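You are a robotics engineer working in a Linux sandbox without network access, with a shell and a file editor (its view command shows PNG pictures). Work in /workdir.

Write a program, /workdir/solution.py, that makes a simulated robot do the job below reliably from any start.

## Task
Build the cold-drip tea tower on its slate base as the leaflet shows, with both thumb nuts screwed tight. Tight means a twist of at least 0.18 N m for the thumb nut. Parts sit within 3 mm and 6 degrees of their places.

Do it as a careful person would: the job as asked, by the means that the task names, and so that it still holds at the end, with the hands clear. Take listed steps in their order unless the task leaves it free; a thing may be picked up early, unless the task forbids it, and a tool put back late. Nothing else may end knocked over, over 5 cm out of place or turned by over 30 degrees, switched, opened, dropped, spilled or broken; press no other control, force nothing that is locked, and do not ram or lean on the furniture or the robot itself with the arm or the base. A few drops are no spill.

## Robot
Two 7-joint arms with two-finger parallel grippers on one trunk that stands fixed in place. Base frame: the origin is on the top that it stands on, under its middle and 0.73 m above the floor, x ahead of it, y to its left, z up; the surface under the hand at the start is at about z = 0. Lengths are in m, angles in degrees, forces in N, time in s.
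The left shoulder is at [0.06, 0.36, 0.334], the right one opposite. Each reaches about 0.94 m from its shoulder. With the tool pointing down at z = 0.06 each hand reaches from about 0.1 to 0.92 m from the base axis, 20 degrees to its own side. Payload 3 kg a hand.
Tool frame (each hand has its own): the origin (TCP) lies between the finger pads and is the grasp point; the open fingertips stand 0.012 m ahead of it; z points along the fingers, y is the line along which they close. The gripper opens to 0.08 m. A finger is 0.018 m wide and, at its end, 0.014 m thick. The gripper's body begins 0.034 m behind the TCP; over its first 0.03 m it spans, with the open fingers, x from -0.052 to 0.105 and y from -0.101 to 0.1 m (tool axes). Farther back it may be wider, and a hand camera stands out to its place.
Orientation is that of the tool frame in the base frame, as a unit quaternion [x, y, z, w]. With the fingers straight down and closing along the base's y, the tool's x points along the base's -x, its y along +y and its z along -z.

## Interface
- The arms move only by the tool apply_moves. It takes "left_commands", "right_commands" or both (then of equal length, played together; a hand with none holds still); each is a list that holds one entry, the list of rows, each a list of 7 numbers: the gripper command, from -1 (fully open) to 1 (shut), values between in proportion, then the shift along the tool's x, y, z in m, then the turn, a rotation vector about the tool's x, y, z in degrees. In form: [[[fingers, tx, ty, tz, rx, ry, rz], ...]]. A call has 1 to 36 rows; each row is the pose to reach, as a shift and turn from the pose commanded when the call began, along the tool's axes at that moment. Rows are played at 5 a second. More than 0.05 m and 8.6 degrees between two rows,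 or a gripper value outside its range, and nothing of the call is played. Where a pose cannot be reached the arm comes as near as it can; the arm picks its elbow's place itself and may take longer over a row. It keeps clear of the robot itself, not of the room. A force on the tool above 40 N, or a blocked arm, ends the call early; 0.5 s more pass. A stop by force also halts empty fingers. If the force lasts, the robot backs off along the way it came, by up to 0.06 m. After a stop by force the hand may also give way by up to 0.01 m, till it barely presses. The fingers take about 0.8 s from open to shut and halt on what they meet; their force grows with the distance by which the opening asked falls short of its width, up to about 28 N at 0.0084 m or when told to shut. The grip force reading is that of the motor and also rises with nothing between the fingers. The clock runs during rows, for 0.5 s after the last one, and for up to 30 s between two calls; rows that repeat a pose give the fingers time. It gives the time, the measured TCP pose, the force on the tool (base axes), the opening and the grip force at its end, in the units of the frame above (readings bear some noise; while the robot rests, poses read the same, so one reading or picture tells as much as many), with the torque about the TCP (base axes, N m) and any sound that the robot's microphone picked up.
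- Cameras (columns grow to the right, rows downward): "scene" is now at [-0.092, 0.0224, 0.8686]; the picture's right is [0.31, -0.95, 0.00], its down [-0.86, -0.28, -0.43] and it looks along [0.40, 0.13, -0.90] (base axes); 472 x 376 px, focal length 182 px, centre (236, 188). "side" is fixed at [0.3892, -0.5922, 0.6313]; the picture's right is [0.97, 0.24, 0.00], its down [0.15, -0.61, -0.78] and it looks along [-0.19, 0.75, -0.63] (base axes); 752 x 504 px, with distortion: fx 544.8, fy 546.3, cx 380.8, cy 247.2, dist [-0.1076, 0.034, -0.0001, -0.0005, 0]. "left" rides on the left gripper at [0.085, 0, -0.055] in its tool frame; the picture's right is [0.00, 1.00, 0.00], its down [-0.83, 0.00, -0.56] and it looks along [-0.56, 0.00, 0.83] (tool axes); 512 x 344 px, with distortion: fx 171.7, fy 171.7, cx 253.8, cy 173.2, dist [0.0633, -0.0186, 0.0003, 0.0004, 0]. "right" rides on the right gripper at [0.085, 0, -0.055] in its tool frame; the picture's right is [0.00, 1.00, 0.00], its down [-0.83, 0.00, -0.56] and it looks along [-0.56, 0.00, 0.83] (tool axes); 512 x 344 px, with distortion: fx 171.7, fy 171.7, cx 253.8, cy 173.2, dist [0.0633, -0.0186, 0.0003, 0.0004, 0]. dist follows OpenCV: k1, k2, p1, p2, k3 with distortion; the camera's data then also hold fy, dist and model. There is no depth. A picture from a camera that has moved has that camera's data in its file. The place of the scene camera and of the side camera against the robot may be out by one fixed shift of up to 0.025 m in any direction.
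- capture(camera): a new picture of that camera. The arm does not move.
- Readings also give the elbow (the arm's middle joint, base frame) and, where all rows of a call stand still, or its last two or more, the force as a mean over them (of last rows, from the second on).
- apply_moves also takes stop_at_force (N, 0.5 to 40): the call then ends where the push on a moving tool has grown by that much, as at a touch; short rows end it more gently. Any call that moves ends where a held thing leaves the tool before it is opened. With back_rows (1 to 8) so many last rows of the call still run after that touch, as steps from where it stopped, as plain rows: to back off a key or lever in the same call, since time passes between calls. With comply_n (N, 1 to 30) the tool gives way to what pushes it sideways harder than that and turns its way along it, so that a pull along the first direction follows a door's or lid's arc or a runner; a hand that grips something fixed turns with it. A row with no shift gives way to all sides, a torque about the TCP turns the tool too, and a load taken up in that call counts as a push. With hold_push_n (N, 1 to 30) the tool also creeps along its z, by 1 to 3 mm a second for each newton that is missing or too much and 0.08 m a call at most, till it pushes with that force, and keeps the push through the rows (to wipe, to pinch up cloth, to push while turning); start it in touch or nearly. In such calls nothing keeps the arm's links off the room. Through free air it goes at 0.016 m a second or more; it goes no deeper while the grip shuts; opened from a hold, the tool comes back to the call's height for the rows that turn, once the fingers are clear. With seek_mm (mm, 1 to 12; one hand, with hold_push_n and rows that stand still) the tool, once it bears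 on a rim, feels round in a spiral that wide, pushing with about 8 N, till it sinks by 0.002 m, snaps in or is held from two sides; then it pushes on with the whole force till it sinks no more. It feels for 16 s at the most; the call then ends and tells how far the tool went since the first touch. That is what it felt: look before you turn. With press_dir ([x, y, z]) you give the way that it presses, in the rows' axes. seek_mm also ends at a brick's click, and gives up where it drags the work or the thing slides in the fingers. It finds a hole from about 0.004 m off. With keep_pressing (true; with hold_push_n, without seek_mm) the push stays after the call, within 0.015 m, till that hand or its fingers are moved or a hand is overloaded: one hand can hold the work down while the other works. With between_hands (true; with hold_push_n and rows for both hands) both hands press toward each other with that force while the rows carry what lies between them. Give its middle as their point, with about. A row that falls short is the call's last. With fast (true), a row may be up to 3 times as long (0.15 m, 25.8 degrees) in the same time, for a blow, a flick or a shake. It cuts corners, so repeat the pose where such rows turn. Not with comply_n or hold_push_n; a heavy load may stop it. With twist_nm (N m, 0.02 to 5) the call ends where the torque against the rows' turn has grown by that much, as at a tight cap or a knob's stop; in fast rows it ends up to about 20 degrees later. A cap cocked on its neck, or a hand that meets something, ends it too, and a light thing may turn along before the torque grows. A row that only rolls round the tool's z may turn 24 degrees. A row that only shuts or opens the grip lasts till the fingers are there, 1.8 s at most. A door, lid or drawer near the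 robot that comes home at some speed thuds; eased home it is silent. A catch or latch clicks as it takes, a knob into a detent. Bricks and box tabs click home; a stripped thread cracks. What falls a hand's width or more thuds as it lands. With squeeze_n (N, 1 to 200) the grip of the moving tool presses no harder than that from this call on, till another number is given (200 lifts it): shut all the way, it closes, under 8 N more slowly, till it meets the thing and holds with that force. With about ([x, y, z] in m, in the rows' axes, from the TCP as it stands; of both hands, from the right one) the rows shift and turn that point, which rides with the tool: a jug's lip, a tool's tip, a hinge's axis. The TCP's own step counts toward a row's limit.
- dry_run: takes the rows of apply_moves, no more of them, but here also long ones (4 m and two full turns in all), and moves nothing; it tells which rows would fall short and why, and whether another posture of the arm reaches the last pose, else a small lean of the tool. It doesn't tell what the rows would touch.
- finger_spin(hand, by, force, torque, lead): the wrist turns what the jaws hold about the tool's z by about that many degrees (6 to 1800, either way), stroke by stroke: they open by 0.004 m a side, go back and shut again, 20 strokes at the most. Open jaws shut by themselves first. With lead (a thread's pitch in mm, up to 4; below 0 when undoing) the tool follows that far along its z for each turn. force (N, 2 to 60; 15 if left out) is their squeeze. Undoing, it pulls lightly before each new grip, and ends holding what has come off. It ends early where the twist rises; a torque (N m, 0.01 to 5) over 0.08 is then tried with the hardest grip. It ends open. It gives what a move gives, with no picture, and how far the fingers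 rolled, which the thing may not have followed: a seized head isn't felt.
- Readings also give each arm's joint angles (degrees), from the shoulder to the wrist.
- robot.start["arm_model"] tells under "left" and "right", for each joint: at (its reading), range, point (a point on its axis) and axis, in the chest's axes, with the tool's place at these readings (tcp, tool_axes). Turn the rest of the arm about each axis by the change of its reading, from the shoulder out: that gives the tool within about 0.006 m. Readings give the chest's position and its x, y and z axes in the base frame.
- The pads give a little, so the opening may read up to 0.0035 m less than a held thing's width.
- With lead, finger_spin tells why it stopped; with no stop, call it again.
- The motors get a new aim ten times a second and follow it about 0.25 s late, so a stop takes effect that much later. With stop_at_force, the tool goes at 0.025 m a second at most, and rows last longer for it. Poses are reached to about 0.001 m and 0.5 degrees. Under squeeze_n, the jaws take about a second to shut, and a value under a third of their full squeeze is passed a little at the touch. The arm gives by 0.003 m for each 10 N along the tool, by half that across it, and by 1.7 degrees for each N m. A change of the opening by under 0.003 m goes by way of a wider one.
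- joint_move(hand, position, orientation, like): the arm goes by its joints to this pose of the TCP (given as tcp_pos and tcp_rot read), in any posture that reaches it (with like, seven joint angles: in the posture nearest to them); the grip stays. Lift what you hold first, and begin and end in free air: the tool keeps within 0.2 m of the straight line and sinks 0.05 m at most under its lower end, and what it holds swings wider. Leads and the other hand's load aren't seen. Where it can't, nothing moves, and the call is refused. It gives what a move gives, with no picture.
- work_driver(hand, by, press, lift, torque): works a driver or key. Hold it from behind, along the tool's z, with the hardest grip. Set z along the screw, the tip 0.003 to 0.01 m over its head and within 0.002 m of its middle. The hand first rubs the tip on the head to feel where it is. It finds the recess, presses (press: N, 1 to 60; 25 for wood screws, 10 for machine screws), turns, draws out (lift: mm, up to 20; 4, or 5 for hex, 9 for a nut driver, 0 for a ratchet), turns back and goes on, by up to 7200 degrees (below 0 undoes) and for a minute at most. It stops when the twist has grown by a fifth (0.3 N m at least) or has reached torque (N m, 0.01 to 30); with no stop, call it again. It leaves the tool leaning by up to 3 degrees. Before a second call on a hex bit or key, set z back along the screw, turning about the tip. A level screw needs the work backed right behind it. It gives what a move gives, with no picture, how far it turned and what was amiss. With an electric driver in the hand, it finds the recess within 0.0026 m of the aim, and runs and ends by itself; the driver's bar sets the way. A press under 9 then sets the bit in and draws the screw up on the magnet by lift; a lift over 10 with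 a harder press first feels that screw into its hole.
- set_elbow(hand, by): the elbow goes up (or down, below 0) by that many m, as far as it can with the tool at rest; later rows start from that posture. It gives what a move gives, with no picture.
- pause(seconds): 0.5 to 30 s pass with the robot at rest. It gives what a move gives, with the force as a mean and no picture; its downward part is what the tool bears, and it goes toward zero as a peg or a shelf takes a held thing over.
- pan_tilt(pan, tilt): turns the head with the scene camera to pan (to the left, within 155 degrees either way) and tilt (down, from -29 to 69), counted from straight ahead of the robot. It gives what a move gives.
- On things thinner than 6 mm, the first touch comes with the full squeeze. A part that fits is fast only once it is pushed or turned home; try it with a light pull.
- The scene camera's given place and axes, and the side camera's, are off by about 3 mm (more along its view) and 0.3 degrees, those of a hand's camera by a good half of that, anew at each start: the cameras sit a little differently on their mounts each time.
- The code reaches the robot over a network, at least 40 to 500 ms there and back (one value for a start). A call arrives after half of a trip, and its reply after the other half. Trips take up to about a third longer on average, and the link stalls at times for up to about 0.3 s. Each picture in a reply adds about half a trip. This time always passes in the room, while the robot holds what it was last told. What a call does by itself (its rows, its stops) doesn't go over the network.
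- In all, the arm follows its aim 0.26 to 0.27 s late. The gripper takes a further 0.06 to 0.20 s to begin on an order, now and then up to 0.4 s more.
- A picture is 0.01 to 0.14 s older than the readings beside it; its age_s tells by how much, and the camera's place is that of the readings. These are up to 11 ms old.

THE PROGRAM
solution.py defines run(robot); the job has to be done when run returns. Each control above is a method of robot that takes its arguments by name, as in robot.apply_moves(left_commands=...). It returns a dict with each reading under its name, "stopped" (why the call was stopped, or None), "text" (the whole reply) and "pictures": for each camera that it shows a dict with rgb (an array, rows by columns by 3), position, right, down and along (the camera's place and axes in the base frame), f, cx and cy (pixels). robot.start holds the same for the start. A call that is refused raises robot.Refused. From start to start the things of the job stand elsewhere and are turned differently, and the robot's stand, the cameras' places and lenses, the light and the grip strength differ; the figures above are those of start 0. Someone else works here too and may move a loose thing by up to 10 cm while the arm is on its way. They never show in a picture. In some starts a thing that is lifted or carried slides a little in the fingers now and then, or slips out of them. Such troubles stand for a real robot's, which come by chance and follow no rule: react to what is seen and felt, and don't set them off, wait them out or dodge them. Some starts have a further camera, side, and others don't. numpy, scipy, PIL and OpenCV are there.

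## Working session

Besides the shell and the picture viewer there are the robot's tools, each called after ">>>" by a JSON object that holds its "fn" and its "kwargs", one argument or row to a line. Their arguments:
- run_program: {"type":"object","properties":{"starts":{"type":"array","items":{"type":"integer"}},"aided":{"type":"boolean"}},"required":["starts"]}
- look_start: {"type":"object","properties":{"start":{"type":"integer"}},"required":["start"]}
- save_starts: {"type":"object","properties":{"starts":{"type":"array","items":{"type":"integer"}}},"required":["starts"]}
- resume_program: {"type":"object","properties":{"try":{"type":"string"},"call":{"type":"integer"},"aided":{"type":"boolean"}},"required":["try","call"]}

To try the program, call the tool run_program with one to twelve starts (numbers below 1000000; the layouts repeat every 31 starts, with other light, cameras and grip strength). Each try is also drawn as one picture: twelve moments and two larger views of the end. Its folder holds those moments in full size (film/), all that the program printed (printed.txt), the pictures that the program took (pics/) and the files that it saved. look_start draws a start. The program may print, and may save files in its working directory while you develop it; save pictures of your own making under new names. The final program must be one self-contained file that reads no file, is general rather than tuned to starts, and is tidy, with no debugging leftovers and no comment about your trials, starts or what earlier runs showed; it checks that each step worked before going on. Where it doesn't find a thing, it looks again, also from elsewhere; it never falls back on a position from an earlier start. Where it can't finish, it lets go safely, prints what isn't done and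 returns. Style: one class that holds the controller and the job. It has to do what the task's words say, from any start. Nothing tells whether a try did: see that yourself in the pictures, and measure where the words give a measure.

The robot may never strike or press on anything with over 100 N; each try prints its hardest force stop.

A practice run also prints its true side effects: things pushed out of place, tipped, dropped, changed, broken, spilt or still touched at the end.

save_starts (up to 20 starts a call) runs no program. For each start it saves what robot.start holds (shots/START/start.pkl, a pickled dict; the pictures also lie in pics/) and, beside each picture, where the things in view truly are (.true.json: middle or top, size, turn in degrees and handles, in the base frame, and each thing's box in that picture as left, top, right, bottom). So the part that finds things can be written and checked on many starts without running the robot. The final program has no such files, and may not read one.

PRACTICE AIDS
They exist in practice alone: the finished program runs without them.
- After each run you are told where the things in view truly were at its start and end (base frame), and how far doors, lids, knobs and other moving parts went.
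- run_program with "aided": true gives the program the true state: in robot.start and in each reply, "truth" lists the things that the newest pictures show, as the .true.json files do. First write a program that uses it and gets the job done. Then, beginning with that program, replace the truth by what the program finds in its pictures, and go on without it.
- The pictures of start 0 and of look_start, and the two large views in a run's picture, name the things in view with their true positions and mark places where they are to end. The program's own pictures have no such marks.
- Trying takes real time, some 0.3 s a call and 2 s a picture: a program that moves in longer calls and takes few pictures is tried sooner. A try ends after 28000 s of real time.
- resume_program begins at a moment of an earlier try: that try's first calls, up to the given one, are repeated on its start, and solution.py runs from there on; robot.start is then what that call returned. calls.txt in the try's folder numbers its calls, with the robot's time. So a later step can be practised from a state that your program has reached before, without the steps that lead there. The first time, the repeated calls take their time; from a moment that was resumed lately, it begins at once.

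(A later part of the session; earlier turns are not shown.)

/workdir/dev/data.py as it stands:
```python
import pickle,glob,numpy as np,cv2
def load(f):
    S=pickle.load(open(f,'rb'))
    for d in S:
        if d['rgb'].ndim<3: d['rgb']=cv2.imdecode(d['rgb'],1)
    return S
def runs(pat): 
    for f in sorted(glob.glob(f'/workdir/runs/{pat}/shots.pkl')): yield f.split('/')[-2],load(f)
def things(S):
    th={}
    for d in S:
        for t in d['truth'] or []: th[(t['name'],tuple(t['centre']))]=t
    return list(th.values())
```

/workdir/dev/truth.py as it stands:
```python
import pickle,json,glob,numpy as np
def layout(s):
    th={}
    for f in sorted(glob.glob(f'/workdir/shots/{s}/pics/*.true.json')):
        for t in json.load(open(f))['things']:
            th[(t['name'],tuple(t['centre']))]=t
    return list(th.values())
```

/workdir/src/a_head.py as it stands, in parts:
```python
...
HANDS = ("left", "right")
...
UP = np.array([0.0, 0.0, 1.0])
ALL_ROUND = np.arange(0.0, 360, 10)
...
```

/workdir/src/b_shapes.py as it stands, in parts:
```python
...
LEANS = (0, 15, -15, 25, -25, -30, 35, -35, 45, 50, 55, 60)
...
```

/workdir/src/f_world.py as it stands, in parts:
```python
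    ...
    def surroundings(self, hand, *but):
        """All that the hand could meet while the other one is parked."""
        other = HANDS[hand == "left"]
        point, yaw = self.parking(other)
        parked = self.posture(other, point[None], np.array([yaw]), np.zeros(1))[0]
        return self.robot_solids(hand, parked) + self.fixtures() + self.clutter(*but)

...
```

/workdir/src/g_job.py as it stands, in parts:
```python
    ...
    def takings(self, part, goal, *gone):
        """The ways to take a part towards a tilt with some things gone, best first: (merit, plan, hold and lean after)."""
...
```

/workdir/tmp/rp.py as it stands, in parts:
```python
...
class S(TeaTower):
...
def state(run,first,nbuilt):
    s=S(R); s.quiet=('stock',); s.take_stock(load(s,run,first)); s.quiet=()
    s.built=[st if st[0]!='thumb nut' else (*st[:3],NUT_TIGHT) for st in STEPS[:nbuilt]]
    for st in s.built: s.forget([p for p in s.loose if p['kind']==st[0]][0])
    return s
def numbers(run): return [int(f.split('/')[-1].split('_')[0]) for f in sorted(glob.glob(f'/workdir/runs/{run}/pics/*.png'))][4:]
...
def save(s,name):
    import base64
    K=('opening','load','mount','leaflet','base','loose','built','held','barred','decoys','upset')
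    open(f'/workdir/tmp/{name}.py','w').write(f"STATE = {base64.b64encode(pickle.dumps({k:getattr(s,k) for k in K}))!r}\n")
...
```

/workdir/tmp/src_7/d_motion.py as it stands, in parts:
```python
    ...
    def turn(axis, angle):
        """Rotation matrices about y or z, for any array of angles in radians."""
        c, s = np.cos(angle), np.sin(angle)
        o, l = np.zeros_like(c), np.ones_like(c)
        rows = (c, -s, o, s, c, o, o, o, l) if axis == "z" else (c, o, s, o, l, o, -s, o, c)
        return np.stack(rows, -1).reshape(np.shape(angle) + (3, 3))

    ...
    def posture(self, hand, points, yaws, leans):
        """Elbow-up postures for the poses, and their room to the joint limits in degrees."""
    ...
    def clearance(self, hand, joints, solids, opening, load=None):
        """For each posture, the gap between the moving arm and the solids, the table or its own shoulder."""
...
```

```bash
cd /workdir && cat src/f_world.py; ls runs/056_start1054; grep -n "" runs/056_start1054/calls.txt | sed -n '1,5p'; wc -l runs/056_start1054/calls.txt
```

```text
    # ------------------------------------------------------------------ what stands where

    def standing(self, spot, foot=0.0):
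        """The place (origin, axes) of an upright thing at a spot (x, y, yaw)."""
        return np.array([spot[0], spot[1], foot]), self.turn("z", np.radians(spot[2]))

    def resting(self, kind, tilt, spot):
        """The place of a part that rests on the table at a tilt, with its middle over a spot."""
        axes = self.turn("z", np.radians(spot[2])) @ self.turn("y", np.radians(tilt))
        return np.array([*spot[:2], self.waist(kind, tilt)]) - PARTS[kind][1] / 2 * axes[:, 2], axes

    @staticmethod
    def waist(kind, tilt):
        """The height of a resting part's middle."""
        return RESTS[kind][tilt][0] / 1000 if tilt else PARTS[kind][1] / 2

    def spot_of(self, place):
        return np.array([*place[0][:2], self.yaw_and_lean(place[1])[0]])

    def seat(self, along):
        """The spot that lies so far along the base from its middle."""
        return self.base + along * self.turn("z", np.radians(self.base[2]))[:, 0]

    def bulk(self, kind, spot, foot=0.0, tilt=0):
        radius, height = PARTS[kind][:2]
        if tilt % 180:
            return [(*spot, max(height / 2, radius), radius, 0, foot, foot + self.waist(kind, tilt) + radius)]
        return [(*spot, 0, 0, radius, foot, foot + height)] + [(*spot, .07, 0, .017, foot, foot + height)] * (kind == "yoke")

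    def fixtures(self):
        """The wall, the next table, the leaflet as a stack of slabs, and the base with all that is on it."""
        solids = [(0.3, -1.1, 0, 0.6, 0.5, 0, 0, 0.2), (1.29 if self.leaflet is None else self.leaflet[0] + 0.62, 0, 0, 0.5, 2, 0, 0, 2)]
        if self.leaflet is None:
            return solids + [(.64 + .28 * z, .1, 0, .15 - .28 * z, .45, 0, 0, z + .0265) for z in np.arange(.1, .26, .0265)]
        x, y, yaw = self.leaflet
        solids += [(x + .28 * z, y, yaw, .0965 - .28 * z, .22, 0, 0, z + .0265) for z in np.arange(0, .26, .0265)]
        if self.base is not None:
            solids += [(*self.base, .1, .06, 0, 0, .02)] + [(*self.seat(along), 0, 0, .004, 0, .139) for along in (-.07, .07)]
            for kind, along, _, foot in self.built:
                solids += self.bulk(kind, self.seat(along), foot)
        return solids

    def top(self):
        """The height of the tallest thing that is known to be near the robot."""
        return max([0.14] + [foot + PARTS[kind][1] for kind, *_, foot in self.built])

    def clutter(self, *but):
        return [solid for part in self.loose if not any(part is other for other in but)
                for solid in self.bulk(part["kind"], part["spot"], 0, part["tilt"])]

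    def taken(self, *but):
        """Where a loose part cannot be: the room of all other things."""
        hidden = [(*self.leaflet + (.15, 0, 0), .2, .21, 0, 0, .1), (-.05, 0, 0, .05, 0, .075, 0, .1)]
        return self.stand() + self.fixtures() + self.clutter(*but) + hidden

    def missing(self, kind):
        """How many parts of a kind are neither built in nor known to be on the table."""
        return sum(step[0] == kind for step in STEPS[len(self.built):]) - sum(part["kind"] == kind for part in self.loose)

    def forget(self, part):
        self.loose = [other for other in self.loose if other is not part]

    def lose(self, part, how):
        """Leaves it to the next survey to find a part that may have fallen over."""
        self.forget(part)
        self.upset.add(part["kind"])
        raise RuntimeError(f"the {part['kind']} {how}")

    def doubt(self, part, how):
        """Has the next survey look for a part elsewhere first."""
        self.decoys.append((part["kind"], part["spot"]))
        self.lose(part, how)

    def parking(self, hand):
        """Where the idle hand waits: so far round that its shoulder's housing is turned away from the work."""
        yaw = 128 * SIDE[hand]
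        return SHOULDER[hand] + self.turn("z", np.radians(yaw)) @ (0.64, 0, 0.02), yaw

    def surroundings(self, hand, *but):
        """All that the hand could meet while the other one is parked."""
        other = HANDS[hand == "left"]
        point, yaw = self.parking(other)
        parked = self.posture(other, point[None], np.array([yaw]), np.zeros(1))[0]
        return self.robot_solids(hand, parked) + self.fixtures() + self.clutter(*but)

    # ------------------------------------------------------------------ getting about

    def give_up(self, hand, point, rot):
        """Keeps later plans away from a pose that the hand could not get to."""
        self.barred.append((hand, point, rot))
        raise RuntimeError(f"the {hand} hand did not get through")

    def swing(self, hand, point, rot, joints):
        """Moves by the joints to a pose in a posture; returns whether the robot could."""
        try:
            self.call("joint_move", hand=hand, position=point.tolist(), like=np.degrees(joints).tolist(),
                      orientation=Rotation.from_matrix(rot).as_quat().tolist())
        except self.robot.Refused:
            return False
        self.check_grip(hand)
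        return True

    def straighten(self, hand):
        """Brings the elbow back upright in small steps, with the tool at rest."""
        point, rot = self.order[hand]
        yaw, lean = self.yaw_and_lean(rot)
        goal, room = self.posture(hand, point[None], np.array([yaw]), np.array([lean]))
        steps = max(int(np.abs(goal[0] - self.joints(hand)).max() / 0.7 + 0.5), 1) if room[0] > 0 else 0
        for joints in np.linspace(self.joints(hand), goal[0], steps + 1)[1:]:
            if not self.swing(hand, point, rot, joints):
                break
        if self.gap(self.pose(hand), self.order[hand]) > 0.0025:
            self.order[hand] = self.pose(hand)

    def leg(self, hand, point, yaw, lean):
        """Tries to get to the pose over the top of anything that may stand on the table; returns whether it did."""
        ceiling = 0.14 if self.base is None else 0.08
        solids = self.robot_solids(hand) + self.fixtures() + [(.3, .1, 0, .45, .6, 0, 0, ceiling)]
        way = self.route(hand, point, yaw, lean, solids)
        stopped = self.play(hand, way + way[-1:] * 2) if way else "not there"
        self.note("leg", point, yaw, lean, way and len(way), stopped)
        if stopped not in (None, "not there"):
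            raise RuntimeError(f"the {hand} hand was held up: {stopped}")
        if not stopped:
            self.order[hand] = way[-1]
        self.straighten(hand)
        return not stopped

    def come_out(self, hand, point, yaw, lean):
        """Goes to a free place high over the table, on the side of a pose that is hard to get to or away from."""
        bearing = np.clip(self.bearing(hand, point), -55, 55)
        yaw, lean = bearing + self.twist(hand, point, yaw), np.clip(lean, 0, 35)
        point = SHOULDER[hand] + self.turn("z", np.radians(bearing)) @ (0.42, 0, 0.09)
        if not self.leg(hand, point, yaw, lean):
            # From above the tower, the robot may be left to find the way by its joints.
            self.rise(hand, max(0.42 - self.pose(hand)[0][2], 0))
            if self.pose(hand)[0][2] > self.top() + 0.06 + 0.08 * bool(self.held):
                self.swing(hand, point, self.attitude(yaw, lean), self.posture(hand, point[None], np.array([yaw]), np.array([lean]))[0][0])
                self.order[hand] = self.pose(hand)

    def travel(self, hand, point, yaw, lean=0.0):
        """Goes to the pose, by a detour if need be."""
        start = self.order[hand][0], *self.yaw_and_lean(self.order[hand][1])
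        for detour in (None, None, start, (point, yaw, lean)):
            if detour:
                self.come_out(hand, *detour)
            if self.leg(hand, point, yaw, lean):
                return
        self.give_up(hand, point, self.attitude(yaw, lean))

    def park(self, hand):
        point, yaw = self.parking(hand)
        if np.linalg.norm(self.pose(hand)[0] - point) > 0.03:
            self.travel(hand, point, yaw)

    def use(self, hand):
        self.park(HANDS[hand == "left"])

    def mind_arm(self, hand, point, rot):
        """Gives a pose nearby up if forearm or wrist, in the posture that they have taken, would brush against something."""
        joints, _ = self.solve(hand, self.joints(hand)[None], point[None], rot[None], 6)
        centres, radii = self.balls(hand, joints, 0)
        if (self.distance(centres[0, FOREARM], self.fixtures() + self.clutter()) - radii[FOREARM]).min() < 0.004:
            self.give_up(hand, point, rot)

    def settle(self, hand, point, rot):
        """Goes straight to the pose."""
        self.mind_arm(hand, point, rot)
        for _ in range(2):
            stopped = self.slide(hand, point, rot, 0.015)
            if stopped not in (None, "not there"):
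                raise RuntimeError(f"the {hand} hand was held up: {stopped}")
            if self.gap(self.pose(hand), (point, rot)) < 0.0025:
                return
        self.give_up(hand, point, rot)

    def rise(self, hand, by):
        stopped = by and self.slide(hand, self.order[hand][0] + by * UP, step=0.015)
        if stopped and stopped != "not there":
            raise RuntimeError(f"the {hand} hand was held up: {stopped}")

    def sink(self, hand, height, step, force=3):
        """Goes straight down to a height; returns whether it touched something on the way."""
        point = np.array([*self.order[hand][0][:2], height])
        self.mind_arm(hand, point, self.order[hand][1])
        return self.slide(hand, point, step=step, stop_at_force=force) not in (None, "not there")

    def grip(self, hand, opening, **options):
        self.opening[hand] = opening
        self.play(hand, [self.order[hand]], **options)

    # ------------------------------------------------------------------ looking

    def view(self, hand):
        picture = self.call("capture", camera=hand)["pictures"][hand]
        return self.develop(hand, picture, self.pose(hand), self.state[hand + "_grip_width"])

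    def view_from(self, hand, eye, yaw, lean, target):
        """A list with a picture of the target, from as near to the asked place as the arm can go; empty if it can't."""
        out, swing, leans = (grid.ravel() for grid in np.meshgrid(np.arange(-.15, .16, .05), np.arange(-60, 61, 20),
                                                                  (0, 10, 22, 34, 46)))
        eyes = eye + np.outer(out, self.turn("z", np.radians(self.bearing(hand, eye)))[:, 0])
        rots = self.attitude(yaw + swing, leans)
        points = eyes - rots @ CAMERA[0]
        rays = (target - eyes) / np.linalg.norm(target - eyes, axis=1, keepdims=True)
        aside = np.degrees(np.arccos(np.clip((rays * (rots @ CAMERA[1])).sum(1), -1, 1)))
        joints, room = self.posture(hand, points, yaw + swing, leans)
        gaps = self.clearance(hand, joints, self.surroundings(hand), 0.08)
        cost = 300 * np.abs(out) + 0.5 * np.abs(swing) + 0.3 * np.abs(leans - lean) + 2 * np.maximum(aside - 26, 0)
        cost[(room < 5) | (gaps < 0.03) | (aside > 40)] = np.inf
        best = np.argmin(cost)
        if np.isinf(cost[best]):
            return []
        self.use(hand)
        self.opening[hand] = 0.08
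        dip = max(0.125 - points[best, 2], 0)
        try:
            self.travel(hand, points[best] + dip * UP, yaw + swing[best], leans[best])
            if dip:
                self.sink(hand, points[best, 2], 0.005)
        except RuntimeError:
            return []
        view = self.view(hand)
        self.rise(hand, dip)
        return [view]

    def overview(self, hand, shift=0.0):
        views = []
        for x, y, yaw in SURVEY[hand]:
            views += self.view_from(hand, np.array([x - shift, y + shift, 0.42]), yaw + 500 * shift, 34, np.array([x, y, 0]))
        return views

    def close_views(self, target, height):
        """Two pictures of a point from different sides and from that height over it, or else from higher up."""
        views = []
        hands = sorted(HANDS, key=lambda hand: abs(np.linalg.norm((target - SHOULDER[hand])[:2]) - 0.5))
        for z, hand, swing in ((height + more, hand, swing) for more in (0, 0.04, 0.1) for hand in hands for swing in (-50, 50)):
            if len(views) < 2:
                yaw = self.bearing(hand, target) + swing
                views += self.view_from(hand, target + self.turn("z", np.radians(yaw)) @ (-0.35 * z, 0, z), yaw, 10, target)
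        return views

    def take_stock(self, views):
        """Looks for the leaflet, the base and the parts that are missing; returns whether all are now known."""
        if self.leaflet is None:
            score, spot = self.search(SIGNS["leaflet"], views, (.45, .8, -.35, .55))[0]
            if score < 0.4:
                return False
            self.leaflet = spot
        if self.base is None:
            score, spot = self.search(SIGNS["base"], views, TABLE, self.stand() + self.fixtures())[0]
            if score < 0.5:
                return False
            self.base = self.spot_of(self.fit(SHAPES["base"], self.standing(spot), views, FLAT * 5)[0])
        for kind in PARTS:
            decoys = [(*spot, 0, 0, 0.01, 0, 0.01) for what, spot in self.decoys if what == kind]
            for _ in range(self.missing(kind)):
                tilts = [0] + [tilt for tilt in RESTS.get(kind, ()) if kind in self.upset and (kind, tilt) in SIGNS]
                window = WHOLE_TABLE if kind in self.upset else TABLE
                score, spot, tilt = max(((*self.search(self.looks(SIGNS, kind, tilt), views, window, self.taken() + decoys)[0], tilt)
                                         for tilt in tilts), key=lambda item: item[0])
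                self.note("stock", kind, tilt, score, spot)
                if score > 0.4:
                    self.loose.append(dict(kind=kind, spot=spot, tilt=tilt, unsure=kind in self.upset))
        return not any(self.missing(kind) for kind in PARTS)

    @staticmethod
    def looks(table, kind, tilt):
        return table.get((kind, tilt), table[kind])

    def survey(self):
        """Looks over the table, and again from elsewhere while something is missing."""
        views = []
        for shift in (0, 0.06, -0.06):
            for hand in HANDS:
                views += self.overview(hand, shift)
            if views and self.take_stock(views):
                return
            self.decoys = self.decoys if shift == 0 else []
            self.upset |= {kind for kind in PARTS if shift and self.missing(kind)}
        if self.base is None:
            raise RuntimeError("the slate base and the leaflet were not both found")

    def calibrate(self, hand):
        """Learns how the hand's camera sits on its mount, from pictures of the base out of three directions."""
        views, middle = [], np.array([*self.base[:2], 0.02])
        for swing, height, lean in ((-90, 0.28, 10), (0, 0.22, 0), (90, 0.28, 10)):
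            yaw = self.bearing(hand, middle) + swing
            views += self.view_from(hand, middle + self.turn("z", np.radians(yaw)) @ (-0.04, 0, height), yaw, lean, middle)
        if views:
            self.find_base(views)
            place, _ = self.fit(SHAPES["base"], self.standing(self.base), views, FLAT + STEADY, calibrate=True)
            self.base = self.spot_of(place)

    def tower(self):
        """The shape of the base with all that is on it."""
        shape = {colour: list(drums) for colour, drums in SHAPES["base"].items()}
        for kind, along, _, level in self.built:
            for colour, drums in SHAPES[kind].items():
                shape.setdefault(colour, []).extend(np.add(drums, 1000 * np.array([along, 0, 0, 0, level, level])))
        return shape

    def past_load(self, view):
        """The view without what the held part hides."""
        if not self.held:
            return view
        origin, axes = self.joined(view["tool"], self.held["place"])
        free = view["free"].copy()
        for *_, half_x, half_y, radius, foot, top in self.bulk(self.held["part"]["kind"], np.zeros(3)):
            corners = np.vstack([self.loop(0, half_x, half_y, radius + 0.001, 40) + z * UP for z in (foot, top)])
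            cv2.fillConvexPoly(free, cv2.convexHull(np.round(self.project(view, origin + corners @ axes.T)).astype(np.int32)), 0)
        return dict(view, free=free)

    def find_base(self, views, close=False):
        """Brings the base's spot up to date, also if it has been moved; from close up, the hand may hide it."""
        shape, views = self.tower(), [self.past_load(view) for view in views]
        place, met = self.fit(shape, self.standing(self.base), views, FLAT)
        if met < 0.3:
            x, y, yaw = self.base
            spot = self.search(SIGNS["base"], views, (x - .13, x + .13, y - .13, y + .13))[0][1]
            spot[2] = yaw + (spot[2] - yaw + 90) % 180 - 90
            other, better = self.fit(shape, self.standing(spot), views, FLAT * 5, (9, 5, 2.5, 2))
            if better > met + 0.1:
                place, met = other, better
        self.note("basemet", met)
        if met > 0.2:
            self.base = self.spot_of(place)
        elif not close:
            raise RuntimeError("the base is not where it was")

    def match(self, kind, tilt, spot, views):
        """Fits a part that rests at a tilt near a spot; returns the share of its outline that is met, and its spot."""
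        middle, slack = PARTS[kind][1] / 2 * UP, FLAT * (2, 2, 0, 0, 0, 8 if tilt else 2)
        (origin, axes), met = self.fit(self.looks(SHAPES, kind, tilt), self.resting(kind, tilt, spot), views, slack,
                                       (8, 5) * bool(tilt) + (5, 2.5, 2), pivot=middle, level=True)
        return met, self.spot_of((origin + axes @ middle, axes))

    def find(self, part, views):
        """Brings a loose part's spot up to date; returns whether the pictures show it."""
        kind, tilt, (x, y, yaw) = part["kind"], part["tilt"], part["spot"]
        for reach in (0.012, 0.13):
            found = self.search(self.looks(SIGNS, kind, tilt), views, (x - reach, x + reach, y - reach, y + reach), self.taken(part))
            fits = []
            for score, spot in found + [(0, part["spot"].copy())]:
                spot[2] = yaw + (spot[2] - yaw + 90) % 180 - 90 if kind == "yoke" else yaw
                fits.append((*self.match(kind, tilt, spot, views), score))
            met, spot, score = max(fits, key=lambda item: item[0] + 0.1 * item[2])
            self.note("seen", kind, reach, met, score)
            if met > (0.25 if score > 0.35 else 0.28 if np.hypot(spot[0] - x, spot[1] - y) < 0.006 else 0.5):
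                part["spot"] = spot
                return True
        return False

    def how_it_lies(self, part, views):
        """The best fit of a part at any tilt, as (merit, tilt, spot)."""
        kind, (x, y, _) = part["kind"], part["spot"]
        fits = [(0, 0, part["spot"])]
        for tilt in (0, *RESTS.get(kind, ())):
            signs = self.looks(SIGNS, kind, tilt)
            for score, spot in self.search(signs, views, (x - .07, x + .07, y - .07, y + .07), self.taken(part),
                                           4 if len(signs[1]) > 1 else 1):
                for yaw in range(0, 360, 30) if tilt % 180 and len(signs[1]) == 1 else spot[2:]:
                    met, fitted = self.match(kind, tilt, (*spot[:2], yaw), views)
                    self.note("lies", kind, tilt, met, score, fitted)
                    fits.append((met * score, tilt, fitted))
        merit, tilt, spot = max(fits, key=lambda item: item[0] * (0.9 if item[1] % 180 else 1))
        if kind == "thumb nut" and tilt != 90:
            # Its outline is much the same either way up, but upside down it shows its dark hole.
            rings = np.array([self.loop(0, 0, 0, radius, 16) + (*spot[:2], PARTS[kind][1]) for radius in (0.003, 0.0072)])
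            inner, outer = np.prod([self.sample(view["rgb"], self.project(view, rings)).mean((1, 2)) for view in views], axis=0)
            self.note("hole", (inner / outer) ** (1 / len(views)))
            tilt = 180 if inner < 0.58 ** len(views) * outer else 0
        return merit, tilt, spot

    def examine(self, part):
        """Looks closely at a part that may have fallen over."""
        views = self.close_views(np.array([*part["spot"][:2], 0.02]), 0.08 + PARTS[part["kind"]][1])
        if views:
            merit, tilt, spot = self.how_it_lies(part, views)
            if merit < 0.15:
                self.doubt(part, "is not where it seemed to be")
            part.update(tilt=tilt, spot=spot, unsure=False)
calls.txt
film
film.png
pics
printed.txt
solution.py
1:1 2.0 s apply_moves
2:2 2.9 s apply_moves
3:3 10.8 s apply_moves
4:4 14.6 s apply_moves
5:5 17.0 s joint_move
722 runs/056_start1054/calls.txt
```

```bash
cd /workdir/tmp && cat > t20.py <<'E'
from rp import *
import time
run='056_start1054'
s=state(run,numbers(run)[:6],7)
print(s.base,[(p['kind'],p['spot']) for p in s.loose])
part=[p for p in s.loose if p['kind']=='filter'][0]
part.update(spot=np.array([.076,.133,109.]),tilt=101)
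save(s,'st1054')
for goal in (0,101):
    t=s.takings(part,goal)
    for m,p,a in t[:6]: print(goal,round(m,2),p['hand'],p['lean'],p['pick_yaw'],p['hold'][0])
print(numbers(run)[-60:])
E
OMP_NUM_THREADS=1 python3 t20.py; cat ../dev/plan.py 2>/dev/null | head -30; cat plan.py | head -30
```

```text
[0.312 0.149 3.501] [('drip valve', array([ 0.319, -0.003,  0.   ])), ('water globe', array([0.474, 0.12 , 0.   ])), ('lid', array([ 0.432, -0.155,  0.   ])), ('filter', array([0.095, 0.068, 0.   ]))]
0 -3.96 right -25 180.0 [-0.034  0.     0.017]
0 -5.07 right -30 180.0 [-0.034  0.     0.017]
0 -5.2 right -35 180.0 [-0.034  0.     0.017]
0 -5.65 right 60 0.0 [0.034 0.    0.016]
0 -5.95 right 55 0.0 [0.034 0.    0.016]
0 -11.5 left -25 180.0 [-0.034  0.     0.017]
101 -0.18 right 15 -45.0 [0.024 0.024 0.016]
101 -0.32 right 0 205.0 [-0.031  0.015  0.014]
101 -0.51 right -15 135.0 [-0.024 -0.024  0.016]
101 -0.74 right 0 180.0 [-0.034  0.     0.014]
101 -0.74 right 0 0.0 [0.034 0.    0.014]
101 -0.74 right 0 25.0 [ 0.031 -0.015  0.014]
[487, 490, 494, 498, 508, 511, 515, 518, 528, 531, 534, 539, 549, 552, 555, 558, 569, 572, 575, 579, 590, 593, 596, 599, 609, 612, 616, 620, 630, 633, 636, 639, 650, 653, 656, 660, 671, 674, 677, 680, 690, 693, 696, 700, 711, 714, 717, 720, 730, 733, 737, 741, 751, 754, 757, 760, 771, 774, 777, 781]
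import sys; sys.path.insert(0,'dev')
from vis import *
from truth import layout
def setup(n):
    T=new(); L=layout(n)
    for t in L:
        k=NAME.get(t['name'],t['name']); sp=np.array([*t['centre'][:2],t['yaw']])
        if k=='leaflet': T.leaflet=sp+(0,0,90); T.leaflet[2]=(T.leaflet[2]+90)%180-90
        elif k=='base': T.base=sp
        else: T.loose.append(dict(kind=k,spot=sp*(1,1,k=='yoke'),tilt=0,unsure=False))
    return T
if __name__=='__main__':
  for n in map(int,sys.argv[1:]):
    T=setup(n); out=[]; t0=time.time()
    for step in M.STEPS:
        ps=[p for p in T.loose if p['kind']==step[0]]
        if not ps: out.append(step[0]+':ABSENT'); T.built.append(step); continue
        part=min(ps,key=lambda p:np.linalg.norm(p['spot'][:2]-T.seat(step[1])[:2])); s=step[0].split()[-1][:4]+':'
        for _ in range(4):
            p=T.plan(part,step)
            if p is None: s+='FAIL'+str(part['spot']); break
            m=T.stance(p['hand'],step[0],p['hold'],p['lean'],part['spot'],(0,.1),T.surroundings(p['hand'],part))[0]
            s+=f"{p['hand'][0]}{p['lean'] or ''}"+(f"({m:.1f})" if m<1 else '')
            if p['relay'] is None:
                m=T.stance(p['hand'],step[0],p['hold'],p['lean'],T.seat(step[1]),(step[3],T.approach(step)),T.around_seat(p['hand'],part,step))[0]
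                s+=(f"[{m:.1f}]" if m<1 else ''); break
            s+='>'; part['spot']=p['relay']['spot']
        out.append(s); T.loose=[o for o in T.loose if o is not part]; T.built.append(step)
    print(n,' '.join(out),f'{time.time()-t0:.0f}s',flush=True)
```

```bash
cd /workdir/tmp && cat > t21.py <<'E'
from rp import *
import base64
s=S(R); exec(open('st1054.py').read()); s.__dict__.update(pickle.loads(base64.b64decode(STATE)))
part=[p for p in s.loose if p['kind']=='filter'][0]
ax=s.turn('z',np.radians(109))[:,0]
for name,al,z,w in (('knob',.034,.015,.0125),('stem',-.005,.016,.005),('disc',-.034,.022,.042)):
  for h in HANDS:
    sol=s.surroundings(h,part)
    for lean in LEANS[:9]:
        yaws=ALL_ROUND
        g=np.array([.076,.133,z])+al*ax
        pts=np.vstack([np.tile(g+f*UP,(36,1)) for f in np.linspace(0,.1,4)])
        j,room=s.posture(h,pts,np.tile(yaws,4),np.full(144,float(lean)))
        gap=s.clearance(h,j,sol,min(w+.02,.08)).reshape(4,-1).min(0)
        room=np.minimum(room,115-np.degrees(j[:,0])).reshape(4,-1).min(0)
        m=np.minimum(gap/.015,(room-2)/8)
        i=np.argsort(-m)[:5]
        if m[i[0]]>-.3: print(name,h,lean,[(int((yaws[k]-109+180)%360-180),round(gap[k]*1000),round(room[k])) for k in i if m[k]>-.3])
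E
OMP_NUM_THREADS=1 python3 t21.py
```

```text
knob left 25 [(171, 21, 0), (-179, 16, 0), (-159, 7, 0), (-149, 10, 0), (-139, 16, 0)]
knob left -25 [(21, 7, 0), (31, 10, 0), (-9, 5, 0), (41, 15, 0), (1, 15, 0)]
knob left -30 [(-9, 4, 2), (1, 5, 1), (-19, -2, 2), (11, 3, 0), (41, 5, 0)]
knob left 35 [(171, 3, 5), (151, 2, 5), (-179, 1, 4), (161, 1, 5), (-159, -1, 2)]
knob left 45 [(-139, 5, 4), (-149, -3, 7)]
knob right 15 [(-139, 16, 26), (-129, 9, 34), (-149, 8, 16), (-119, 1, 34), (-49, -3, 28)]
knob right -15 [(41, 16, 35), (51, 9, 34), (31, 8, 35), (61, 1, 34), (21, -2, 35)]
knob right 25 [(-139, 16, 38), (-129, 14, 40), (-149, 10, 34), (-119, 4, 39), (-109, -2, 38)]
knob right -25 [(41, 15, 38), (51, 14, 40), (31, 10, 34), (21, 7, 26), (61, 4, 39)]
knob right -30 [(31, 5, 32), (61, 5, 41), (51, 5, 41), (41, 5, 39), (21, 3, 20)]
knob right 35 [(-129, 12, 41), (-139, 11, 39), (-119, 5, 43), (-149, 3, 32), (-109, -1, 42)]
knob right 45 [(-139, 5, 40), (-149, -3, 38)]
stem left 15 [(171, 9, 0)]
stem left -15 [(-9, 5, 0)]
stem left 25 [(161, 2, 5), (131, 0, 3), (151, -2, 5), (141, -3, 4), (121, -3, 2)]
stem left -25 [(71, 6, 0), (61, -4, 0)]
stem left -30 [(71, 0, 0), (61, -3, 0)]
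stem left 35 [(-119, -1, 1), (21, -2, 0), (-109, -2, 0)]
stem left -35 [(61, -4, 1), (71, -4, 0)]
stem right 15 [(-89, 25, 33), (-79, 19, 32), (-99, 16, 34), (-69, 11, 32), (-39, 7, 29)]
stem right -15 [(91, 25, 33), (131, 25, 30), (101, 25, 32), (111, 24, 32), (121, 23, 31)]
stem right 25 [(-99, 23, 38), (-89, 22, 37), (-49, 17, 31), (-79, 16, 36), (-39, 14, 29)]
stem right -25 [(131, 16, 31), (101, 16, 36), (141, 14, 29), (121, 12, 32), (111, 12, 34)]
stem right -30 [(101, 6, 37), (141, 6, 29), (131, 6, 31), (111, 6, 35), (121, 4, 33)]
stem right 35 [(-79, 11, 38), (-89, 4, 40), (-69, 2, 37), (-119, -1, 38), (-49, -2, 31)]
stem right -35 [(141, -4, 30), (101, -4, 38), (61, -4, 38), (111, -4, 37), (121, -4, 35)]
stem right 45 [(-79, 1, 41)]
disc left 15 [(-99, 14, 0), (-109, 8, 0), (111, -4, 0)]
disc left -15 [(81, 14, 0), (71, 8, 0)]
disc left 25 [(-119, 0, 2), (-99, 16, 0), (-109, 12, 0)]
disc left -25 [(61, 0, 2), (81, 6, 0), (71, 6, 0)]
disc left -30 [(61, -1, 4), (71, -3, 1), (91, 0, 0), (81, -3, 0)]
disc left 35 [(-119, 7, 6), (-109, 3, 3), (-99, -4, 1)]
disc left 45 [(-119, -3, 10)]
disc right 15 [(-99, 14, 33), (-89, 10, 34), (-109, 8, 31), (-79, 4, 34), (-69, 1, 33)]
disc right -15 [(111, 22, 33), (101, 22, 34), (121, 20, 32), (131, 16, 31), (91, 15, 34)]
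disc right 25 [(-79, 21, 37), (-89, 18, 38), (-99, 16, 36), (-69, 15, 36), (-109, 12, 34)]
disc right -25 [(141, 22, 31), (131, 22, 32), (151, 22, 29), (121, 22, 34), (111, 21, 36)]
disc right -30 [(111, 12, 37), (151, 12, 29), (131, 12, 32), (141, 12, 31), (121, 12, 35)]
disc right 35 [(-39, 13, 31), (-69, 13, 38), (-59, 8, 36), (-119, 7, 34), (-29, 7, 29)]
disc right -35 [(151, 2, 29), (121, 2, 36), (111, 2, 38), (131, 2, 33), (141, 2, 31)]
disc right 45 [(-69, -1, 40), (-39, -3, 33), (-119, -3, 36)]
```

```bash
cd /workdir && export OMP_NUM_THREADS=1; (timeout 400 python3 tmp/fall5.py 11 50 filter > tmp/f5a.txt 2>&1 &) ; timeout 400 python3 tmp/fall5.py 12 50 pillar "thumb nut" > tmp/f5b.txt 2>&1; sleep 5; cat tmp/f5a.txt tmp/f5b.txt; cat dev/vis.py | head -30; cat dev/harness.py; cat dev/m_one.py; ls dev
```

```text
21 23 filter 101 [  0.22  -0.27 238.81] FAIL  take -0.35 3s
25 15 filter 101 [  0.19   0.24 138.53] FAIL  take -0.50 3s
28 23 filter 101 [  0.22  -0.36 145.9 ] FAIL  take -2.26 3s
['filter'] 47 of 50
7 3 pillar 90 [  0.1    0.1  137.03] FAIL  take 0.14 3s
11 30 thumb nut 90 [  0.05   0.24 157.15] FAIL  take -2.31 3s
20 10 thumb nut 180 [ 0.43 -0.   98.36] OK rooml0>0 r-25>90 l-25>0 l0 take 0.07 15s
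39 17 pillar 90 [ 0.04  0.19 71.76] FAIL  take -0.13 3s
['pillar', 'thumb nut'] 47 of 50
import sys,pickle,glob,types,time
sys.path[:0]=['/workdir/dev']
import numpy as np,cv2
from data import *
M=types.ModuleType('M'); exec(compile(''.join(open(f).read() for f in sorted(glob.glob('/workdir/src/[a-z]_*.py'))),'built','exec'),M.__dict__)
np.set_printoptions(precision=2,suppress=True,linewidth=200)
NAME={'slate base':'base','globe lid':'lid'}
class R: start=pickle.load(open('/workdir/shots/0/start.pkl','rb'))
def new(): return M.TeaTower(R)
def dev(T,d): return T.develop(d['cam'],d,d[d['cam']+'_pose'],d[d['cam']+'_w'])
def place(t): return np.array([*t['centre'][:2],t['foot_top_z'][0]]),M.TeaTower.turn('z',np.radians(t['yaw']))
def overlay(T,shape,pl,view,size=400,reach=2,pad=8):
    e=T.edges(shape,pl,view,reach)
    if not len(e): return np.zeros((size,size,3),np.uint8)
    px=T.project(view,pl[0]+e[:,:3]@pl[1].T); c=(px.min(0)+px.max(0))/2; sc=size/((px.max(0)-px.min(0)).max()+2*pad)
    A=np.array([[-sc,0,size/2+sc*c[0]],[0,-sc,size/2+sc*c[1]]])
    im=cv2.warpAffine((255*(view['rgb'][:,:,::-1]/255)**.7*(0.6+0.4*view['free'][...,None])).astype(np.uint8),A,(size,size),flags=cv2.INTER_CUBIC)
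    f=lambda p:tuple(np.round((A[:,:2]@p+A[:,2])*16).astype(int))
    for p,q,w in zip(px,e[:,3:5],e[:,7]):
        cv2.circle(im,f(p),20,(0,0,255),-1,cv2.LINE_AA,4)
        if w>0.3: cv2.circle(im,f(q),18,(0,255,0),-1,cv2.LINE_AA,4)
    return im
def grid(ims,cols,out='/workdir/tmp/a.png'):
    ims=list(ims)
    while len(ims)%cols: ims.append(ims[0]*0)
    cv2.imwrite(out,np.vstack([np.hstack(ims[i:i+cols]) for i in range(0,len(ims),cols)]))

import pickle, time, contextlib, traceback, base64
NAME = {'slate base': 'base', 'globe lid': 'lid'}
def mm(v): return np.round(np.array(v, float) * 1000, 1).tolist()
class Dev(TeaTower):
    KEEP = ('opening', 'load', 'mount', 'leaflet', 'base', 'loose', 'built', 'held', 'barred', 'decoys', 'upset')
    def __init__(s, robot):
        super().__init__(robot); s.shots = []; s.n = 0; s.marks = {}; s.tag = ''; s.seen = {}; s.f = open('log.txt', 'w', buffering=1)
    def say(s, *a): print(f"{s.n:4d} {s.state['t']:6.1f}", *a, file=s.f)
    def call(s, control, **a):
        r = super().call(control, **a); s.n += 1
        if control in ('capture',): return r
        h = a.get('hand') or ('left' if 'left_commands' in a else 'right' if 'right_commands' in a else None)
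        if h is None: s.say(control, a, r.get('left_mean force'), r.get('right_mean force')); return r
        st = s.state; p, R = s.pose(h); rows = a.get(h + '_commands', [[]])[0]
        opts = {k: v for k, v in a.items() if 'commands' not in k and k not in ('hand', 'position', 'orientation', 'like')}
        extra = {k: v for k, v in r.items() if k not in s.robot.start and 'joints allow' not in k and 'mean force' not in k and not k.startswith('stopped')}
        s.say('   ', h[0], control if not rows else f'{len(rows)}r', opts or '', 'p', mm(p), np.round(s.yaw_and_lean(R), 1).tolist(), 'F', st[h + '_force'], 'T', st[h + '_ft_torque'],
              'w', st[h + '_grip_width'], st[h + '_gripper_force'], 'q', np.round(st[h + '_joint angles']).astype(int).tolist(), (r['stopped'] or '')[:95], extra or '')
        return r
    def play(s, hand, poses, **o):
        r = super().play(hand, poses, **o)
        if not r: s.say('MISS', len(poses), mm(s.pose(hand)[0] - poses[-1][0]), np.round(Rotation.from_matrix(s.pose(hand)[1] @ poses[-1][1].T).as_rotvec(degrees=True), 2).tolist())
        return r
    def view(s, hand):
        v = super().view(hand); d = dict(s.state['pictures'][hand])
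        who = [f.name for f in traceback.extract_stack()[-5:-1]]
        d.update(cam=hand, tag=who[-1], who=who, truth=s.state.get('truth'), n=s.n, t=s.state['t'], step=len(s.built), rgb=cv2.imencode('.png', d['rgb'])[1],
                 belief=pickle.loads(pickle.dumps({k: getattr(s, k) for k in s.KEEP})))
        for t in d['truth'] or []: s.seen[t['name'], t['tilt'] > 3] = t
        for h in HANDS: d[h + '_pose'] = s.pose(h); d[h + '_w'] = s.state[h + '_grip_width']
        s.say('PIC', len(s.shots), hand, d['tag']); s.shots.append(d); return v
    def true(s, kind, near):
        ts = [t for t in s.state.get('truth') or [] if NAME.get(t['name'], t['name']) == kind]
        return min(ts, key=lambda t: np.linalg.norm(np.array(t['centre'][:2]) - near[:2])) if ts else None
    def err(s, kind, spot):
        t = s.true(kind, spot)
        if t is None: return ''
        return f"err {mm(spot[:2] - t['centre'][:2])}" + (f" {(spot[2] - t['yaw'] + 90) % 180 - 90:.1f}" if kind in ('base', 'yoke') else '') + f" z {t['foot_top_z']} tilt {t['tilt']}"
    def find_base(s, views, **k):
        super().find_base(views, **k); s.say('BASE', np.round(s.base, 4).tolist(), s.err('base', s.base))
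    def find(s, part, views):
        old = part['spot'].copy(); r = super().find(part, views); s.say('FIND', part['kind'], r, 'moved', mm(part['spot'][:2] - old[:2]), s.err(part['kind'], part['spot'])); return r
    def take_stock(s, views):
        r = super().take_stock(views); s.say('STOCK missing', r, 'leaflet', s.leaflet, 'base', s.base, [(p['kind'], mm(p['spot'][:2]), p['tilt']) for p in s.loose]); return r
    def calibrate(s, hand):
        super().calibrate(hand); s.say('CAL', hand, mm(s.mount[hand]), s.err('base', s.base))
    def examine(s, part):
        super().examine(part); s.say('EXAMINED', part['kind'], part['tilt'], part['spot'], s.err(part['kind'], part['spot']))
    def mark(s, name):
        s.marks[s.n] = pickle.dumps({k: getattr(s, k) for k in s.KEEP}); s.say('MARK', name)
    def add(s, step):
        s.mark(f'===== {step}'); return super().add(step)
    def take_bearings(s):
        s.mark('recover'); s.seen = {}; super().take_bearings(); s.say('TRUTH', [(t['name'], t['centre'], t['tilt']) for t in s.seen.values() if t['tilt'] > 3])
    def screw(s, *a):
        s.mark('screw'); return super().screw(*a)
    def note(s, what, *a):
        if what == 'plan':
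            p = a[2]; s.say('PLAN', p['hand'], 'lean', p['lean'], 'yaws', p['pick_yaw'], p.get('put_yaw'), 'relay', p['relay'] and [p['relay'][k] for k in ('spot', 'tilt', 'lean', 'yaw')], 'at', mm(a[1]['spot'][:2]), a[1]['tilt'])
        elif what == 'hold':
            k = s.held['part']['kind']; pl = s.joined(s.pose(s.held['hand']), s.held['place']); mid = pl[0] + pl[1][:, 2] * PARTS[k][1] / 2
            t = s.true(k, mid)
            s.say('HOLD', k, 'met %.2f' % a[0], 'change', mm(a[1][0]), np.round(Rotation.from_matrix(a[1][1]).as_rotvec(degrees=True), 1).tolist(),
                  t and f"err {mm(mid - t['centre'])} tilt {t['tilt']}")
        elif what == 'placed':
            k, along, _, rest = s.built[-1]; t = s.true(k, s.seat(along)); b = s.true('base', s.base)
            if t and b:
                u = np.array([np.cos(np.radians(b['yaw'])), np.sin(np.radians(b['yaw']))]); u *= np.sign(u @ s.turn('z', np.radians(s.base[2]))[:2, 0])
                s.say('PLACED', k, mm(np.array(t['centre'][:2]) - b['centre'][:2] - along * u), t['foot_top_z'], 'tilt', t['tilt'], 'yaw', t['yaw'], b['yaw'])
        else: s.say(what.upper(), *[np.round(x, 4) if isinstance(x, (float, np.ndarray)) else x for x in a])
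    def main(s): s.run()
def run(robot):
    np.set_printoptions(suppress=True, linewidth=200, precision=4)
    s = Main(robot); t0 = time.process_time()
    if STATE: s.__dict__.update(pickle.loads(base64.b64decode(STATE)))
    try: s.main()
    except Exception as e: s.say('EXC', traceback.format_exc()); print('EXC', repr(e))
    print('built', len(s.built), 'cpu', round(time.process_time() - t0))
    pickle.dump(s.shots, open('shots.pkl', 'wb')); pickle.dump(s.marks, open('marks.pkl', 'wb'))
STATE = None
Main = Dev
class Main(Dev):
    def call(s, c, **a):
        r = super().call(c, **a)
        if r.get('stopped'): s.say('TEXT', r['stopped'])
        return r
    def main(s):
        s.add(STEPS[len(s.built)])
aided1.py
build.sh
close.py
data.py
ed.py
f.sh
fake.py
final.sh
geo.py
harness.py
lg.sh
lib0.py
m_api.py
m_closeups.py
m_drop.py
m_drop2.py
m_drop3.py
m_drop4.py
m_fine.py
m_globe.py
m_guard.py
m_guard2.py
m_guard3.py
m_ins.py
m_nut.py
m_one.py
m_right.py
m_right2.py
m_room.py
m_rub.py
m_true.py
m_two.py
m_yoke.py
motion.py
moves.py
pr.sh
res.sh
res2.sh
sb.sh
sheet.py
ss.py
survey1.py
truth.py
tune.py
vis.py
y.sh
```

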